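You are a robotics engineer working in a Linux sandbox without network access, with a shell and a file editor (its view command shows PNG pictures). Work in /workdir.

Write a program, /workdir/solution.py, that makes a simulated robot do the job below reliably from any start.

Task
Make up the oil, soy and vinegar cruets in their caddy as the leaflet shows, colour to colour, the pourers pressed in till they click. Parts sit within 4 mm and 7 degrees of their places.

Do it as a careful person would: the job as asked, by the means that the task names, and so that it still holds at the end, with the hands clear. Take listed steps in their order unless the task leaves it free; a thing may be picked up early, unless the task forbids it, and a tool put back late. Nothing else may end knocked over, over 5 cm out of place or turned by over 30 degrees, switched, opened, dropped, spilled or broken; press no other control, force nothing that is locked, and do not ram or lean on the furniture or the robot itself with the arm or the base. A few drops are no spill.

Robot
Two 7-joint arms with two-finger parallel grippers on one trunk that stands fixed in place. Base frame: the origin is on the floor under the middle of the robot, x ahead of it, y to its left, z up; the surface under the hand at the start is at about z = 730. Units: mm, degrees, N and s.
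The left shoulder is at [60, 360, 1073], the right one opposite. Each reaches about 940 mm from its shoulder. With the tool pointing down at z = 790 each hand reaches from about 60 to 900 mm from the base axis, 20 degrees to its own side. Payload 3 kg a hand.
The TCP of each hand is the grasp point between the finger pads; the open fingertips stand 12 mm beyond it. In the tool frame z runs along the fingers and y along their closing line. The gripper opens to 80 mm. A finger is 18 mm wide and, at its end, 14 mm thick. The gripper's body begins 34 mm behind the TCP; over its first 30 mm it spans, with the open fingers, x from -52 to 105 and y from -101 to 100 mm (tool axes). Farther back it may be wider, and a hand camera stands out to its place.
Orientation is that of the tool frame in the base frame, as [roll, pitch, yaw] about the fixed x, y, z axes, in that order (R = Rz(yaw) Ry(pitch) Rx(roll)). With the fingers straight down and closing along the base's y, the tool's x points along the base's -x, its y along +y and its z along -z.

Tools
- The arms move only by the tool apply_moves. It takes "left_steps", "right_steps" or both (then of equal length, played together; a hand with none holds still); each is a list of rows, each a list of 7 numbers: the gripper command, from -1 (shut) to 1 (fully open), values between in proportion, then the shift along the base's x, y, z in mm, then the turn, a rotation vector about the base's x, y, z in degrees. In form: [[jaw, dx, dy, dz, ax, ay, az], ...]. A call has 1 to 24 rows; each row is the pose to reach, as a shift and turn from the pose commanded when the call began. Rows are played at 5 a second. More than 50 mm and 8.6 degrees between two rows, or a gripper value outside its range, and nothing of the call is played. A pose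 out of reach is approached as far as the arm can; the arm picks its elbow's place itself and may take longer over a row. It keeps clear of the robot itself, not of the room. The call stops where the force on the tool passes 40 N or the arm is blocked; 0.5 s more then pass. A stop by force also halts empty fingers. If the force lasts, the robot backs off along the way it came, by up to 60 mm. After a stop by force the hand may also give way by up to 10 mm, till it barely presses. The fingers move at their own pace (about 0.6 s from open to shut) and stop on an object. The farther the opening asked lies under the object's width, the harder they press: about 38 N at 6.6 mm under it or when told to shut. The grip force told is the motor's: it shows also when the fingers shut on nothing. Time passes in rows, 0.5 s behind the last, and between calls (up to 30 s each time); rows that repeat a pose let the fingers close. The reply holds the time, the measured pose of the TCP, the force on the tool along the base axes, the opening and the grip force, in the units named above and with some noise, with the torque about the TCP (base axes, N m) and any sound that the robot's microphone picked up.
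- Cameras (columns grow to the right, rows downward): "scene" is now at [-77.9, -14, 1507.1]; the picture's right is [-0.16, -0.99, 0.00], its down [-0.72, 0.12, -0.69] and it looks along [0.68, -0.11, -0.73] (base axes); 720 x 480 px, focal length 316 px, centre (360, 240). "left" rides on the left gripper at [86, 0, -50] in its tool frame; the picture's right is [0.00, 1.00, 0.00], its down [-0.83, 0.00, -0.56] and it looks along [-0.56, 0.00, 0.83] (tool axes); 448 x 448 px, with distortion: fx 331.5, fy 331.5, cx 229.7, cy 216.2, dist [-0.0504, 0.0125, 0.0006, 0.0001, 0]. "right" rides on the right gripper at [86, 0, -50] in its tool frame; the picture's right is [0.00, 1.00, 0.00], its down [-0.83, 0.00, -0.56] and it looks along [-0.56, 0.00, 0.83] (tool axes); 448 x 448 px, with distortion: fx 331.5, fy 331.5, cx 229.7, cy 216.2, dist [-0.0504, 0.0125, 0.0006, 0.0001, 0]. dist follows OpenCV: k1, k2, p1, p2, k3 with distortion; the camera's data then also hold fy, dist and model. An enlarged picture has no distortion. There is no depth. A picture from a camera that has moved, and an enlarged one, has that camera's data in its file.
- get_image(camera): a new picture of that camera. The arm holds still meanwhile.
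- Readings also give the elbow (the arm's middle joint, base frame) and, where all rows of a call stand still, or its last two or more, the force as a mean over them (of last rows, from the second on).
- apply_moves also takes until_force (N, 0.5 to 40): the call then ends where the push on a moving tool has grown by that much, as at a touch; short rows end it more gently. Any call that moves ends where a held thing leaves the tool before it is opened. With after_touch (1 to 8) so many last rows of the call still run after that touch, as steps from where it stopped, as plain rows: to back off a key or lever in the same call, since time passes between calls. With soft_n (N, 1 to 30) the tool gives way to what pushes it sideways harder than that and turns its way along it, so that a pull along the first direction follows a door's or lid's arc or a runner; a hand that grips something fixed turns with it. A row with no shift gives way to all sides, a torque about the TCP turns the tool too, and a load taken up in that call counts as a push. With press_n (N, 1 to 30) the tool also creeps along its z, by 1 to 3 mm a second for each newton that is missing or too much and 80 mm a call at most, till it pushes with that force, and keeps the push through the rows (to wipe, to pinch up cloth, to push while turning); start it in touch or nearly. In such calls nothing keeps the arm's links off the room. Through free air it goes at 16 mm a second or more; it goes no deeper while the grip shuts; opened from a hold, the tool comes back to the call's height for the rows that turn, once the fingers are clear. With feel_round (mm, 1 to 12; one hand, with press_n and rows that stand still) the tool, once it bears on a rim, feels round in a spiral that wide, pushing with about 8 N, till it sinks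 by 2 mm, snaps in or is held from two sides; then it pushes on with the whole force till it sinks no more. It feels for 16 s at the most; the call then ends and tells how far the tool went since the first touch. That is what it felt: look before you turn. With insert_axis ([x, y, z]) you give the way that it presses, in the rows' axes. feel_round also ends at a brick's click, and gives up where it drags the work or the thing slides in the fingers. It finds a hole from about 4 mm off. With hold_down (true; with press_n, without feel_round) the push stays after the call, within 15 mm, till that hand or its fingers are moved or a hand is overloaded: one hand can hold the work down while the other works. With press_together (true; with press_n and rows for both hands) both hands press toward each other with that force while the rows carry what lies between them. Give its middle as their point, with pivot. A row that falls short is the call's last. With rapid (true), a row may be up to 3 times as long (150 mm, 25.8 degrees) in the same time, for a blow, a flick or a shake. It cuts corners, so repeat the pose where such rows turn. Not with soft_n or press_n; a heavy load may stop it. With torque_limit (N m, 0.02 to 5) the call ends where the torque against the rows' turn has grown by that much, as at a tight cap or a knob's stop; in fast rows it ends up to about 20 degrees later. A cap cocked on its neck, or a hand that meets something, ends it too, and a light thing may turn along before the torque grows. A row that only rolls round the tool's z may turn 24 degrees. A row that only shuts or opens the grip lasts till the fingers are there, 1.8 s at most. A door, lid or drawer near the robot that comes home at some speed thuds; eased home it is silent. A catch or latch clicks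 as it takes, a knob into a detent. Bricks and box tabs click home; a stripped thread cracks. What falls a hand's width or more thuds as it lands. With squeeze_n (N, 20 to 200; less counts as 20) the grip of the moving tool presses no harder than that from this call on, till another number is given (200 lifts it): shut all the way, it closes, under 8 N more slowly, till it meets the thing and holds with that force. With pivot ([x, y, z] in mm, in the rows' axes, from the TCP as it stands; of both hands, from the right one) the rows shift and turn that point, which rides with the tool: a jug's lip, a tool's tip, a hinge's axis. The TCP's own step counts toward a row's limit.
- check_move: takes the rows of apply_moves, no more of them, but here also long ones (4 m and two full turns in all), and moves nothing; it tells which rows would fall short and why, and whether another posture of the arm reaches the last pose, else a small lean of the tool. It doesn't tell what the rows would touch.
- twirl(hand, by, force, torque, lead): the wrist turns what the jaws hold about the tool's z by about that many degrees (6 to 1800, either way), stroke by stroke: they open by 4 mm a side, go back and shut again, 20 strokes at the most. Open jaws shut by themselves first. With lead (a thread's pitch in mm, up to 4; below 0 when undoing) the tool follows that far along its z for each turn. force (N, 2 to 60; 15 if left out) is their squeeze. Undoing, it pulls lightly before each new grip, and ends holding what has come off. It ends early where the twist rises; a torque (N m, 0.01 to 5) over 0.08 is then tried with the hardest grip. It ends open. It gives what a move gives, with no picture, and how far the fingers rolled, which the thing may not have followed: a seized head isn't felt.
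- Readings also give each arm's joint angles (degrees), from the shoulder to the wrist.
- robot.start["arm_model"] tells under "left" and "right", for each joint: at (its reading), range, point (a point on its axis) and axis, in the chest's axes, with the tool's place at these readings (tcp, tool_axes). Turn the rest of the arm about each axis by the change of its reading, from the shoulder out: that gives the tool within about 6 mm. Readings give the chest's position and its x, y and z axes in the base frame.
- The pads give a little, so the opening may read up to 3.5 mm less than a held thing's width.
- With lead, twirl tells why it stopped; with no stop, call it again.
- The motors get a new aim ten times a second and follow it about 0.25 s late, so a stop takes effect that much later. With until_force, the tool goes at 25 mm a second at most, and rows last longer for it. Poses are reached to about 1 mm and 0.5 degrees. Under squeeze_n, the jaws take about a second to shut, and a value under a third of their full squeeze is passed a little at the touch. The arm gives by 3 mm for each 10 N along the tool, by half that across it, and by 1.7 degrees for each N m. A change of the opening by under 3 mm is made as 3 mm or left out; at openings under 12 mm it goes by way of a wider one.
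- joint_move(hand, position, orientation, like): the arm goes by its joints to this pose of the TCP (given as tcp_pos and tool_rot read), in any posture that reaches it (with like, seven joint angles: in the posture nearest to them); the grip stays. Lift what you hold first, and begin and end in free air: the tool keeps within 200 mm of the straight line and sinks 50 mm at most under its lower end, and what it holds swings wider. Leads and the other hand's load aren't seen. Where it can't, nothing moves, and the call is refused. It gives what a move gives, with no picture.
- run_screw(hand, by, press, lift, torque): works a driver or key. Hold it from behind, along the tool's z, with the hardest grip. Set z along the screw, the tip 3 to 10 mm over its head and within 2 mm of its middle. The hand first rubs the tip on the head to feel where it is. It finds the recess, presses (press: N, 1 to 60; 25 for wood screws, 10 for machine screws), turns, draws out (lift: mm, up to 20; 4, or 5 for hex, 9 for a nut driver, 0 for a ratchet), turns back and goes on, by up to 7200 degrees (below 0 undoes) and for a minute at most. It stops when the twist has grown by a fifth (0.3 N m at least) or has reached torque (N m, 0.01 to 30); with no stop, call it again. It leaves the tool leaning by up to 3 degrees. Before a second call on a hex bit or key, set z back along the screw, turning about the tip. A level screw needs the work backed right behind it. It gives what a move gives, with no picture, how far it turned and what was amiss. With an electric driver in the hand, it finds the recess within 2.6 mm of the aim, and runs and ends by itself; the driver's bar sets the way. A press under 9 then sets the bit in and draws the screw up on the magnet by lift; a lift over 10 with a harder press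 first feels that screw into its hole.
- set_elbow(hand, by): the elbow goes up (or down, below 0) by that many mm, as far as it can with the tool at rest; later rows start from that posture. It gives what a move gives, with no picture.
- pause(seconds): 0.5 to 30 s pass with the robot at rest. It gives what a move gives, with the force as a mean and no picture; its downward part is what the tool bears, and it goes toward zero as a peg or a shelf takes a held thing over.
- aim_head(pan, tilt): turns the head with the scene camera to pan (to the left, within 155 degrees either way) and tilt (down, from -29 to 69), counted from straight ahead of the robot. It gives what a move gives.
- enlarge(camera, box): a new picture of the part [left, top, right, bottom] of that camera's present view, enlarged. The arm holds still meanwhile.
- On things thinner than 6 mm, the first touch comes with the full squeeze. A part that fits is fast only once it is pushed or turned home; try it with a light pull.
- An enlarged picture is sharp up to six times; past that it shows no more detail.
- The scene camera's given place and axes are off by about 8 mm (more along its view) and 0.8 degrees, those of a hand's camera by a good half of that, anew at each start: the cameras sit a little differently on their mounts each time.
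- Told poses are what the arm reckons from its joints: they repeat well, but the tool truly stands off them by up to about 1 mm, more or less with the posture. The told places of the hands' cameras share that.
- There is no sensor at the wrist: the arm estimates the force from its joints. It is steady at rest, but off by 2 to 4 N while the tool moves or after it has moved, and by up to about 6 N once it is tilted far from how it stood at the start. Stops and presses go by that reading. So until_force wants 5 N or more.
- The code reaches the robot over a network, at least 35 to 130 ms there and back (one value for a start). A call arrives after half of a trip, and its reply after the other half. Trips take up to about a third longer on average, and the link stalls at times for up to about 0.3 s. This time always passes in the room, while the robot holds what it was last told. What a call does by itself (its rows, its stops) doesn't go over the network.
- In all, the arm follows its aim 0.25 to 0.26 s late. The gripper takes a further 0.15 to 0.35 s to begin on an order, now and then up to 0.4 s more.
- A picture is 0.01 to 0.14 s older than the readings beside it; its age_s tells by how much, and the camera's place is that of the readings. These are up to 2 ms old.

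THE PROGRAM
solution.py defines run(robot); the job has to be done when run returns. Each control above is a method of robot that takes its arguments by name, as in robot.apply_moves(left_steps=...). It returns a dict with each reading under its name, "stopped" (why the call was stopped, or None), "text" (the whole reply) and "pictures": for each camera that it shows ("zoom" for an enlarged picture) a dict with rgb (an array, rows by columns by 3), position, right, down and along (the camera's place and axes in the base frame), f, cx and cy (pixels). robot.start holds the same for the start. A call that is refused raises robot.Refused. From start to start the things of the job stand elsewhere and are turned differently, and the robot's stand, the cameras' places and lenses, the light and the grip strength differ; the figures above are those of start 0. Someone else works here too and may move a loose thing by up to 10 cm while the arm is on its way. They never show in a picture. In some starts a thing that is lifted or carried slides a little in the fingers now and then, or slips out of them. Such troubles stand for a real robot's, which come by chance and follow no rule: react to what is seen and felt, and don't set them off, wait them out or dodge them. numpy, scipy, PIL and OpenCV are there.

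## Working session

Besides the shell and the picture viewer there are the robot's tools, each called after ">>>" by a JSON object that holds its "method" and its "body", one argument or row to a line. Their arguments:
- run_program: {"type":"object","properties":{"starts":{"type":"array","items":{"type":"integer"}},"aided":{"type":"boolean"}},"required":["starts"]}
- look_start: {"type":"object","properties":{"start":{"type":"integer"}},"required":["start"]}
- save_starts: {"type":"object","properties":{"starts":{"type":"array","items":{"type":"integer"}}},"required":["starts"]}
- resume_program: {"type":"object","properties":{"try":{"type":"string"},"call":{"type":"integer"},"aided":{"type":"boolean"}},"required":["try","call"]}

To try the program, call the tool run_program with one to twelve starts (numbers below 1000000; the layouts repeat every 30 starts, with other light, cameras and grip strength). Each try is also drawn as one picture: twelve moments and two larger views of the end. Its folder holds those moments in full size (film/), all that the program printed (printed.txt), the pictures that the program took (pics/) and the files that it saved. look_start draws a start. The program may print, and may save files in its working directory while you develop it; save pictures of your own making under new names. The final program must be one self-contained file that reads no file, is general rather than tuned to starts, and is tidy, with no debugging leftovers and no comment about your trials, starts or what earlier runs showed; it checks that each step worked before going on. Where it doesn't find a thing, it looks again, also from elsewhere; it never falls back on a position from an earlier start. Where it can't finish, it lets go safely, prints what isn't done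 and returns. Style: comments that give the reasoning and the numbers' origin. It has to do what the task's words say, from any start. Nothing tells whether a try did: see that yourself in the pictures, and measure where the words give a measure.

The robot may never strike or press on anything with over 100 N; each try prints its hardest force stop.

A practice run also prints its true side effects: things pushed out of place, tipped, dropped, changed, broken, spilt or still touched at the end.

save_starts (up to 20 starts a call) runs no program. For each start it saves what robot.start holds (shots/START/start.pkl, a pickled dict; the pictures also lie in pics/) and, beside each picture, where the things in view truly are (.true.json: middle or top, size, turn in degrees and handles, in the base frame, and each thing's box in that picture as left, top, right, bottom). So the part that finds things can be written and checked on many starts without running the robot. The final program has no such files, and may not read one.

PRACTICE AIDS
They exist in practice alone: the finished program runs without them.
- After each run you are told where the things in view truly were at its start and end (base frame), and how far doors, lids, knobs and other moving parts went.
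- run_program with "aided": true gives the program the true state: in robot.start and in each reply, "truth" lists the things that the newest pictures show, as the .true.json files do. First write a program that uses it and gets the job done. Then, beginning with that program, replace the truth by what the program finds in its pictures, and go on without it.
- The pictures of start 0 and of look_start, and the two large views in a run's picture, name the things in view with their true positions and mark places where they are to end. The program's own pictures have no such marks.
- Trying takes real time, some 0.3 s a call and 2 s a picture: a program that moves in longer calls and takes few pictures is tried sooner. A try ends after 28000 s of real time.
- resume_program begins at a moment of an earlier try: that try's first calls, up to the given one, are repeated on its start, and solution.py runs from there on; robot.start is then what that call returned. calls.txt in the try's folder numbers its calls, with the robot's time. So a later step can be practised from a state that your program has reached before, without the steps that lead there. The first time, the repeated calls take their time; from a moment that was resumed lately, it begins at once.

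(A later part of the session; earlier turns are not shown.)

>>> {"method": "run_program", "body": {
  "starts": [12,11,7,10]
}}

```text
start 12: the program ran to its end; ended at 755 s after 420 calls; force stops 0; side effects: cr dust1 is still touched; picture: runs/022_start12/film.png
truly, at the start (base frame, mm): oil cruet middle [682.0, 357.0, 812.0], turned -143.0 degrees; drip ring middle [544.0, 24.0, 748.0], turned 60.0 degrees; dust cap middle [862.0, 108.0, 738.0], turned 93.0 degrees; soy cruet middle [784.0, 279.0, 812.0], turned -19.0 degrees; drip ring middle [508.0, -238.0, 748.0], turned -165.0 degrees; dust cap middle [769.0, -287.0, 757.0], turned -76.0 degrees; vinegar cruet middle [517.0, -56.0, 812.0], turned 81.0 degrees; drip ring middle [575.0, -278.0, 748.0], turned -54.0 degrees; dust cap middle [764.0, -323.0, 757.0], turned 93.0 degrees; pourer middle [793.0, 105.0, 758.0], turned 74.0 degrees; pourer middle [758.0, -205.0, 758.0], turned 82.0 degrees; pourer middle [655.0, -316.0, 758.0], turned 142.0 degrees; green tray middle [423.0, -735.0, 745.0], turned -90.0 degrees
truly, at the end (base frame, mm): oil cruet middle [654.0, 118.0, 869.0], turned -159.0 degrees; drip ring middle [654.0, 118.0, 925.0], turned 77.0 degrees; dust cap middle [862.0, 108.0, 738.0], turned 93.0 degrees; soy cruet middle [652.0, 30.0, 826.0], turned -49.0 degrees; drip ring middle [653.0, 30.0, 882.0], turned -144.0 degrees; dust cap middle [655.0, 120.0, 996.0], turned 31.0 degrees; vinegar cruet middle [652.0, -58.0, 826.0], turned 81.0 degrees; drip ring middle [653.0, -58.0, 882.0], turned -39.0 degrees; pourer middle [654.0, 118.0, 954.0], turned -146.0 degrees; pourer middle [652.0, 30.0, 911.0], turned 111.0 degrees; pourer middle [652.0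, -58.0, 911.0], turned 123.0 degrees; bottle caddy middle [653.0, 30.0, 762.0], turned -90.0 degrees; long bamboo board middle [673.0, 30.0, 745.0], turned -90.0 degrees
.97 score 1.00 exp 0.78 [ 0.65  0.74 -1.36] 0.7
  DBG put [ 437.58 -160.    730.  ] [0. 0. 1.] [ 440.07 -157.18  753.47  -45.68   26.17   60.04] False [ 0.43 -0.42  0.13]
  DBG inspect blue pourer 0.75 [ 437.73 -160.61  762.01] [-0.  0.  1.] moved [ 0.15 -0.61  0.01]
DBG blue pourer: seat left cost 0.7 (43, 8.8, 0, 0, 0) 24.8 lean 0 [ 437.73 -160.61  775.01   -0.     -0.    -60.  ]
  DBG hover 0.75 [-0.13  0.9   0.05]
  DBG width 9.3 26.6 8.8
  DBG gauge 0.92 score 0.97 exp 0.51 [ 0.01  0.52 -0.01] 1.1
  DBG aim 0.77 [-0.58  0.35  0.01]
  DBG in (0, 0) False height 124.7 off [   1.58   -0.12 -124.68]
  DBG press 14 0.9 snap
  DBG after 0.59 [-0.46  0.13  0.28] tilt 1.1
  DBG inspect black cap 0.93 [ 768.54 -286.2   757.49] [ 0. -0.  1.] moved [-0.04  0.71  0.  ]
DBG black cap: seat right cost 0.6 (22, 17, 0, 14.4, 0) 33.0 lean 0 [ 768.54 -286.2   765.99    0.      0.    -60.  ]
  DBG hover 0.93 [ 0.31  0.43 -0.06]
  DBG width 15.1 4.9 17
  DBG gauge 0.88 score 1.00 exp 0.36 [0.62 0.32 0.66] 8.0
  DBG aim 0.67 [ 0.6  -0.71  0.04]
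  DBG gauge 1.00 score 1.00 exp 0.35 [ 0.02  0.07 -0.22] 0.9
  DBG in (0, 0) False height 60.7 off [  7.97   0.02 -60.18]
  DBG gauge 1.00 score 1.00 exp 0.36 [0.25 0.22 0.21] 0.5
  DBG in (1, 0) False height 60.7 off [  8.38  -0.84 -60.12]
  DBG gauge 1.00 score 1.00 exp 0.36 [ 0.07  0.01 -0.18] 0.1
  DBG in (-1, 0) False height 61.1 off [  6.76  -1.35 -60.72]
  DBG gauge 1.00 score 1.00 exp 0.35 [-0.14 -0.21 -0.28] 0.4
  DBG in (0, 0.9) False height 61.1 off [  7.23   0.01 -60.63]
  DBG gauge 1.00 score 1.00 exp 0.36 [ 0.01 -0.    0.04] 0.2
  DBG in (0, -0.9) True height 60.9 off [  7.2   -1.41 -60.47]
  DBG gauge 1.00 score 1.00 exp 0.36 [0.19 0.15 0.12] 0.2
  DBG in (2, 0) True height 61.0 off [ 10.04  -0.25 -60.24]
  DBG gauge 1.00 score 1.00 exp 0.36 [-0.15 -0.19 -0.21] 0.2
  DBG in (-2, 0) True height 61.4 off [  5.53  -0.96 -61.2 ]
Setback: the black cap does not go in
Setback: the right hand did not get where it was sent (None)
Setback: the black cap cannot be put down as it is held
Setback: the black cap cannot be put down as it is held
Setback: there is no free way for the right hand
Setback: the black cap cannot be put down as it is held
Setback: the black cap cannot be put down as it is held
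Setback: the black cap cannot be put down as it is held
Not done: the cap of the red set is not in its place.
Not done: the cap of the green set is not in its place.
Not done: the cap of the blue set is not in its place.
cpu 115 s

start 11: the program ran to its end; ended at 1117 s after 604 calls; force stops 4, the hardest at 111 N; side effects: cr dust0 is still touched; picture: runs/022_start11/film.png
truly, at the start (base frame, mm): oil cruet middle [938.0, 194.0, 755.0], turned -91.0 degrees; drip ring middle [522.0, -308.0, 748.0], turned -167.0 degrees; dust cap middle [732.0, -223.0, 757.0], turned -127.0 degrees; soy cruet middle [724.0, 274.0, 812.0], turned 62.0 degrees; drip ring middle [531.0, -374.0, 748.0], turned 110.0 degrees; dust cap middle [650.0, -329.0, 757.0], turned -17.0 degrees; vinegar cruet middle [416.0, -276.0, 756.0], turned 90.0 degrees; drip ring middle [553.0, -466.0, 748.0], turned -171.0 degrees; dust cap middle [792.0, -511.0, 757.0], turned -90.0 degrees; pourer middle [744.0, -326.0, 758.0], turned -114.0 degrees; pourer middle [728.0, -395.0, 758.0], turned -124.0 degrees; pourer middle [733.0, -499.0, 758.0], turned 26.0 degrees; bottle caddy middle [653.0, -120.0, 762.0], turned -90.0 degrees; long bamboo board middle [673.0, -120.0, 745.0], turned -90.0 degrees
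truly, at the end (base frame, mm): oil cruet middle [653.0, -32.0, 826.0], turned 141.0 degrees; drip ring middle [652.0, -31.0, 882.0], turned -130.0 degrees; dust cap middle [500.0, 560.0, 1079.0], turned -5.0 degrees; soy cruet middle [497.0, 561.0, 973.0], turned 61.0 degrees; drip ring middle [499.0, 561.0, 1029.0], turned 170.0 degrees; dust cap middle [653.0, -31.0, 933.0], turned -17.0 degrees; vinegar cruet middle [653.0, -208.0, 826.0], turned -124.0 degrees; drip ring middle [654.0, -208.0, 882.0], turned -85.0 degrees; dust cap middle [792.0, -511.0, 757.0], turned -90.0 degrees; pourer middle [653.0, -32.0, 911.0], turned 79.0 degrees; pourer middle [499.0, 560.0, 1058.0], turned 56.0 degrees; pourer middle [653.0, -208.0, 911.0], turned 94.0 degrees
ght cost 0.3 (22, 17, 0, 14.4, 0) 33.0 lean 0 [ 650.33 -327.66  766.      0.      0.     30.  ]
  DBG hover 0.97 [-0.19 -0.27  0.02]
  DBG width 15.7 5.3 17
  DBG gauge 0.84 score 0.99 exp 0.42 [ 0.31  0.42 -0.42] 4.4
  DBG aim 0.64 [-0.84 -1.11  0.02]
  DBG gauge 0.96 score 0.97 exp 0.44 [ 0.26  0.29 -0.14] 1.0
  DBG in (0, 0) False height 59.8 off [  3.78  -0.09 -59.66]
  DBG press 14 17.5 None
  DBG press 22 0.3 None
  DBG after 0.85 [-0.09  0.66  0.67] tilt 0.8
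  DBG inspect black cap 0.98 [ 440.46 -238.67  745.5 ] [ 0. -0.  1.] moved [1.29 1.33 0.  ]
DBG black cap: seat left cost 0.7 (22, 17, 0, 14.4, 0) 33.0 lean 0 [ 440.46 -238.67  754.      0.      0.    -60.  ]
  DBG hover 0.98 [-0.06  0.65 -0.02]
  DBG width 15.4 5.6 17
  DBG gauge 0.44 score 0.66 exp 0.35 [-0.17  0.36  0.73] 7.4
  DBG aim 0.60 [-0.72 -0.28  0.04]
  DBG gauge 0.64 score 0.64 exp 0.37 [ 0.07  0.24 -2.16] 7.8
  DBG in (0, 0) True height 62.7 off [  9.66  -1.06 -61.97]
  DBG gauge 0.66 score 0.62 exp 0.38 [ 0.32  0.06 -0.06] 0.3
  DBG in (1, 0) False height 61.0 off [  0.23  -0.57 -60.96]
  DBG gauge 0.63 score 0.64 exp 0.40 [ 0.36 -0.01 -0.06] 0.2
  DBG in (-1, 0) True height 61.1 off [ -2.47  -1.   -61.06]
  DBG gauge 0.64 score 0.63 exp 0.39 [ 0.09 -0.08 -0.09] 0.9
  DBG in (0, 0.9) False height 60.7 off [ -0.62  -0.71 -60.7 ]
  DBG gauge 0.69 score 0.67 exp 0.38 [ 0.19  0.   -0.12] 0.6
  DBG in (0, -0.9) False height 61.0 off [ -0.28  -2.27 -60.99]
  DBG gauge 0.70 score 0.66 exp 0.40 [ 0.07  0.02 -0.31] 0.5
  DBG in (2, 0) False height 61.3 off [  1.96  -1.4  -61.22]
  DBG gauge 0.69 score 0.66 exp 0.40 [ 0.33 -0.06  0.05] 0.3
  DBG in (-2, 0) True height 61.4 off [ -1.02  -1.63 -61.42]
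Setback: the black cap does not go in
Setback: the left hand did not get where it was sent (stopped in row 13 (left hand): the force on the tool passed its limit at 111 N (the readings are from after the stop); the commanded pose is now the measured one)
Setback: the left hand did not get where it was sent (stopped in row 4 (left hand): the force on the tool passed its limit at 88 N (the readings are from after the stop); the commanded pose is now the measured one)
Setback: the left hand did not get where it was sent (stopped in row 4 (left hand): the force on the tool passed its limit at 94 N (the readings are from after the stop); the commanded pose is now the measured one)
Not done: the cap of the green set is not in its place.
Not done: the cap of the blue set is not in its place.
cpu 155 s

start 7: the program ran to its end; ended at 944 s after 524 calls; force stops 0; side effects: none; picture: runs/022_start7/film.png
truly, at the start (base frame, mm): oil cruet middle [823.0, 200.0, 812.0], turned -145.0 degrees; drip ring middle [539.0, -80.0, 748.0], turned 18.0 degrees; dust cap middle [725.0, -200.0, 757.0], turned -90.0 degrees; soy cruet middle [730.0, 157.0, 812.0], turned 146.0 degrees; drip ring middle [497.0, -384.0, 746.0], turned -137.0 degrees; dust cap middle [756.0, -394.0, 757.0], turned -124.0 degrees; vinegar cruet middle [591.0, 107.0, 812.0], turned -100.0 degrees; drip ring middle [559.0, -474.0, 748.0], turned 57.0 degrees; dust cap middle [823.0, -389.0, 757.0], turned 93.0 degrees; pourer middle [749.0, -81.0, 758.0], turned -88.0 degrees; pourer middle [728.0, -503.0, 758.0], turned 89.0 degrees; pourer middle [670.0, -538.0, 746.0], turned -12.0 degrees; bottle caddy middle [653.0, -120.0, 762.0], turned -90.0 degrees; long bamboo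 board middle [673.0, -120.0, 745.0], turned -90.0 degrees
truly, at the end (base frame, mm): oil cruet middle [654.0, -32.0, 826.0], turned -160.0 degrees; drip ring middle [654.0, -33.0, 882.0], turned 38.0 degrees; dust cap middle [654.0, -33.0, 933.0], turned 0.0 degrees; soy cruet middle [653.0, -120.0, 826.0], turned 117.0 degrees; drip ring middle [654.0, -120.0, 882.0], turned -70.0 degrees; dust cap middle [654.0, -120.0, 933.0], turned -108.0 degrees; vinegar cruet middle [654.0, -208.0, 826.0], turned -130.0 degrees; drip ring middle [654.0, -209.0, 882.0], turned 66.0 degrees; dust cap middle [654.0, -208.0, 933.0], turned 112.0 degrees; pourer middle [654.0, -32.0, 911.0], turned -50.0 degrees; pourer middle [653.0, -120.0, 911.0], turned 60.0 degrees; pourer middle [654.0, -208.0, 911.0], turned 94.0 degrees
0.     -0.01   15.  ]
  DBG hover 0.75 [0.01 0.15 0.06]
  DBG width 9.1 35.1 8.8
  DBG gauge 0.91 score 0.98 exp 0.56 [ 0.7  -0.66 -0.06] 0.4
  DBG aim 0.78 [-0.02 -0.65  0.01]
  DBG in (0, 0) False height 124.2 off [  -1.37    1.15 -124.16]
  DBG press 14 1.2 None
  DBG press 22 0.4 snap
  DBG after 0.64 [-0.46 -0.2   0.39] tilt 0.8
  DBG inspect black cap 0.89 [ 724.97 -201.18  757.5 ] [0. 0. 1.] moved [-0.28  0.39  0.  ]
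DBG black cap: move right cost 3.0 (22, 17, 0, 14.4, 0) 33.0 lean 30 [ 725.84 -201.68  765.73   15.     25.98  -30.  ]
  DBG hover 0.85 [0.01 0.01 0.01]
  DBG width 15.2 4.5 17
  DBG gauge 0.83 score 0.00 exp 0.00 [ 0.87 -0.36  1.11] 0.3
  DBG put [ 438.48 -160.    730.  ] [0. 0. 1.] [ 439.47 -159.42  753.79  -15.16   26.     30.25] False [ 0.23  0.02 -0.39]
  DBG inspect black cap 0.96 [ 437.55 -161.94  745.51] [-0.  0.  1.] moved [-0.93 -1.94  0.01]
DBG black cap: seat left cost 0.8 (22, 17, 0, 14.4, 0) 33.0 lean 0 [ 437.55 -161.94  754.01   -0.     -0.    -60.  ]
  DBG hover 0.98 [ 0.45  0.83 -0.09]
  DBG width 15.2 3.7 17
  DBG gauge 0.91 score 0.99 exp 0.34 [-0.6  -0.25  1.62] 9.1
  DBG aim 0.61 [-0.04  0.41  0.04]
  DBG gauge 0.94 score 0.96 exp 0.31 [-0.14 -0.27 -1.13] 1.5
  DBG in (0, 0) False height 59.6 off [  8.57   0.03 -59.03]
  DBG press 14 0.6 None
  DBG after 0.77 [-0.03 -0.58  0.62] tilt 1.0
  DBG inspect black cap 0.91 [ 755.68 -394.88  757.5 ] [0. 0. 1.] moved [-0.6   0.78 -0.  ]
DBG black cap: seat right cost 0.2 (22, 17, 0, 14.4, 0) 33.0 lean 0 [ 755.68 -394.88  766.     -0.      0.     -0.  ]
  DBG hover 0.98 [-0.54  0.03 -0.01]
  DBG width 15.6 4.2 17
  DBG gauge 0.73 score 0.83 exp 0.39 [-0.17 -0.37  0.29] 1.4
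  DBG aim 0.63 [-0.68 -0.29  0.03]
  DBG gauge 0.78 score 0.82 exp 0.42 [ 0.12 -0.32  0.  ] 0.9
  DBG in (0, 0) False height 59.2 off [  0.8   -0.14 -59.2 ]
  DBG press 14 0.1 None
  DBG after 0.69 [ 0.27 -0.29  0.85] tilt 0.8
  DBG inspect black cap 0.88 [ 822.56 -390.14  757.5 ] [0. 0. 1.] moved [-0.67  0.54 -0.  ]
DBG black cap: seat right cost 0.1 (22, 17, 0, 14.4, 0) 33.0 lean 0 [ 822.56 -390.14  766.     -0.      0.     -0.  ]
  DBG hover 0.89 [-0.28  0.17 -0.02]
  DBG width 15.6 5.5 17
  DBG gauge 0.56 score 0.71 exp 0.44 [-0.01 -0.34  0.26] 0.7
  DBG aim 0.59 [-0.37 -0.1   0.04]
  DBG gauge 0.69 score 0.71 exp 0.43 [-0.13 -0.18 -0.28] 0.8
  DBG in (0, 0) False height 59.5 off [ -0.6   -0.11 -59.54]
  DBG press 14 16.7 None
  DBG press 22 0.0 None
  DBG after 0.76 [0.3  0.14 0.97] tilt 1.2
cpu 155 s

start 10: the program ran to its end; ended at 1019 s after 558 calls; force stops 0; side effects: none; picture: runs/022_start10/film.png
truly, at the start (base frame, mm): oil cruet middle [695.0, 293.0, 812.0], turned -164.0 degrees; drip ring middle [556.0, -108.0, 748.0], turned 150.0 degrees; dust cap middle [796.0, -197.0, 757.0], turned -10.0 degrees; soy cruet middle [755.0, 194.0, 812.0], turned 153.0 degrees; drip ring middle [510.0, -327.0, 748.0], turned 99.0 degrees; dust cap middle [740.0, -331.0, 757.0], turned -98.0 degrees; vinegar cruet middle [513.0, 54.0, 812.0], turned 103.0 degrees; drip ring middle [580.0, -441.0, 748.0], turned 29.0 degrees; dust cap middle [746.0, -385.0, 757.0], turned 173.0 degrees; pourer middle [873.0, -56.0, 746.0], turned -101.0 degrees; pourer middle [662.0, -317.0, 758.0], turned -146.0 degrees; pourer middle [757.0, -446.0, 758.0], turned -3.0 degrees; bottle caddy middle [653.0, -70.0, 762.0], turned -90.0 degrees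; long bamboo board middle [673.0, -70.0, 745.0], turned -90.0 degrees
truly, at the end (base frame, mm): oil cruet middle [653.0, 18.0, 826.0], turned 166.0 degrees; drip ring middle [652.0, 19.0, 882.0], turned 161.0 degrees; dust cap middle [653.0, 18.0, 933.0], turned 4.0 degrees; soy cruet middle [653.0, -69.0, 826.0], turned 138.0 degrees; drip ring middle [654.0, -69.0, 882.0], turned 139.0 degrees; dust cap middle [654.0, -69.0, 933.0], turned -71.0 degrees; vinegar cruet middle [654.0, -158.0, 826.0], turned 74.0 degrees; drip ring middle [654.0, -158.0, 882.0], turned 57.0 degrees; dust cap middle [352.0, -234.0, 738.0], turned -97.0 degrees; pourer middle [653.0, 18.0, 911.0], turned -40.0 degrees; pourer middle [653.0, -69.0, 911.0], turned -158.0 degrees; pourer middle [654.0, -158.0, 911.0], turned 56.0 degrees; green tray middle [423.0, -835.0, 745.0], turned -90.0 degrees
n 0 [ 747.17 -385.53  766.01   -0.      0.     -0.  ]
  DBG hover 0.98 [-0.55 -0.09  0.09]
  DBG width 15.1 4.1 17
  DBG gauge 0.77 score 0.94 exp 0.36 [-2.7  -0.2   5.98] 20.9
  DBG aim 0.56 [ 0.34 -0.47  0.03]
  DBG gauge 0.67 score 0.68 exp 0.36 [-0.35  0.03 -0.75] 1.1
  DBG in (0, 0) False height 60.1 off [ 20.76   0.51 -56.4 ]
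  DBG press 14 -4.4 None
  DBG after 0.00 [ 0.   -0.    0.17] tilt 0.0
  DBG verify black cap [0.08 0.08 0.07 0.02 0.03 0.05] [-6.23  1.46 -2.06] tilt 10.3
  DBG found black cap 0.56 [ 693. -338.  754.] tilt 0
Setback: the black cap does not sit in its place
  DBG inspect black cap 0.26 [ 692.85 -340.4   746.99] [ 0.23 -0.17  0.96] moved [ 1.   -0.6  -2.45]
  DBG found black cap 0.57 [ 684. -197.  746.] tilt 90
  DBG flip [(0.65, np.float64(0.454), array([ 0.95, -0.05,  0.31])), (0.71, np.float64(0.467), array([-0.97, -0.22,  0.12]))]
  DBG flip [(0.17, np.float64(0.091), array([-0.97, -0.25,  0.05])), (0.16, np.float64(0.072), array([ 0.91,  0.31, -0.27]))]
  DBG inspect black cap 0.17 [ 682.01 -201.71  749.89] [-0.97 -0.25  0.05] moved [ 0.18 -1.31 -0.46]
  DBG found black cap 0.57 [ 692. -341.  758.] tilt 0
  DBG inspect black cap 0.17 [ 695.45 -337.72  770.59] [0.17 0.33 0.93] moved [ 5.38  4.32 -6.8 ]
  DBG found black cap 0.56 [ 694. -340.  750.] tilt 0
Setback: the black cap is not where it was seen
  DBG inspect black cap 0.32 [ 691.36 -341.21  749.02] [0.38 0.02 0.93] moved [ 1.08 -0.27 -1.89]
  DBG found black cap 0.54 [ 694. -341.  750.] tilt 0
Setback: the black cap is not where it was seen
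  DBG found black cap 0.75 [ 695. -420.  754.] tilt 0
  DBG inspect black cap 0.48 [ 696.   -420.93  748.22] [-0.18  0.13  0.97] moved [ 1.85 -0.62 -4.38]
  DBG found black cap 0.55 [ 694. -420.  754.] tilt 0
  DBG inspect black cap 0.27 [ 693.06 -420.38  746.77] [ 0.13 -0.19  0.97] moved [ 0.21 -0.21 -2.77]
  DBG found black cap 0.48 [ 692. -420.  754.] tilt 0
Setback: the black cap is not where it was seen
  DBG found black cap 0.72 [ 694. -340.  754.] tilt 0
  DBG inspect black cap 0.34 [ 692.35 -340.62  748.54] [ 0.32 -0.02  0.95] moved [-0.73 -0.59 -2.43]
  DBG found black cap 0.61 [ 694. -419.  754.] tilt 0
  DBG inspect black cap 0.35 [ 697.26 -421.39  745.98] [-0.29 -0.06  0.95] moved [ 3.92 -0.78 -4.3 ]
  DBG found black cap 0.50 [ 979. -604.  750.] tilt 90
Setback: the black cap is not where it was seen
  DBG found black cap 0.75 [ 693. -420.  754.] tilt 0
Not done: the cap of the blue set is not in its place.
cpu 152 s
```

```bash
cd /workdir; ls runs | tail -8; wc -l dev/src/*.py
```

```text
018_start0
019_start0
020_start0
021_start0
022_start10
022_start11
022_start12
022_start7
  169 dev/src/a_shapes.py
  225 dev/src/b_view.py
  181 dev/src/c_find.py
  154 dev/src/d_body.py
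  141 dev/src/e_hand.py
  122 dev/src/f_bench.py
  132 dev/src/g_plan.py
  493 dev/src/h_job.py
 1617 total
```

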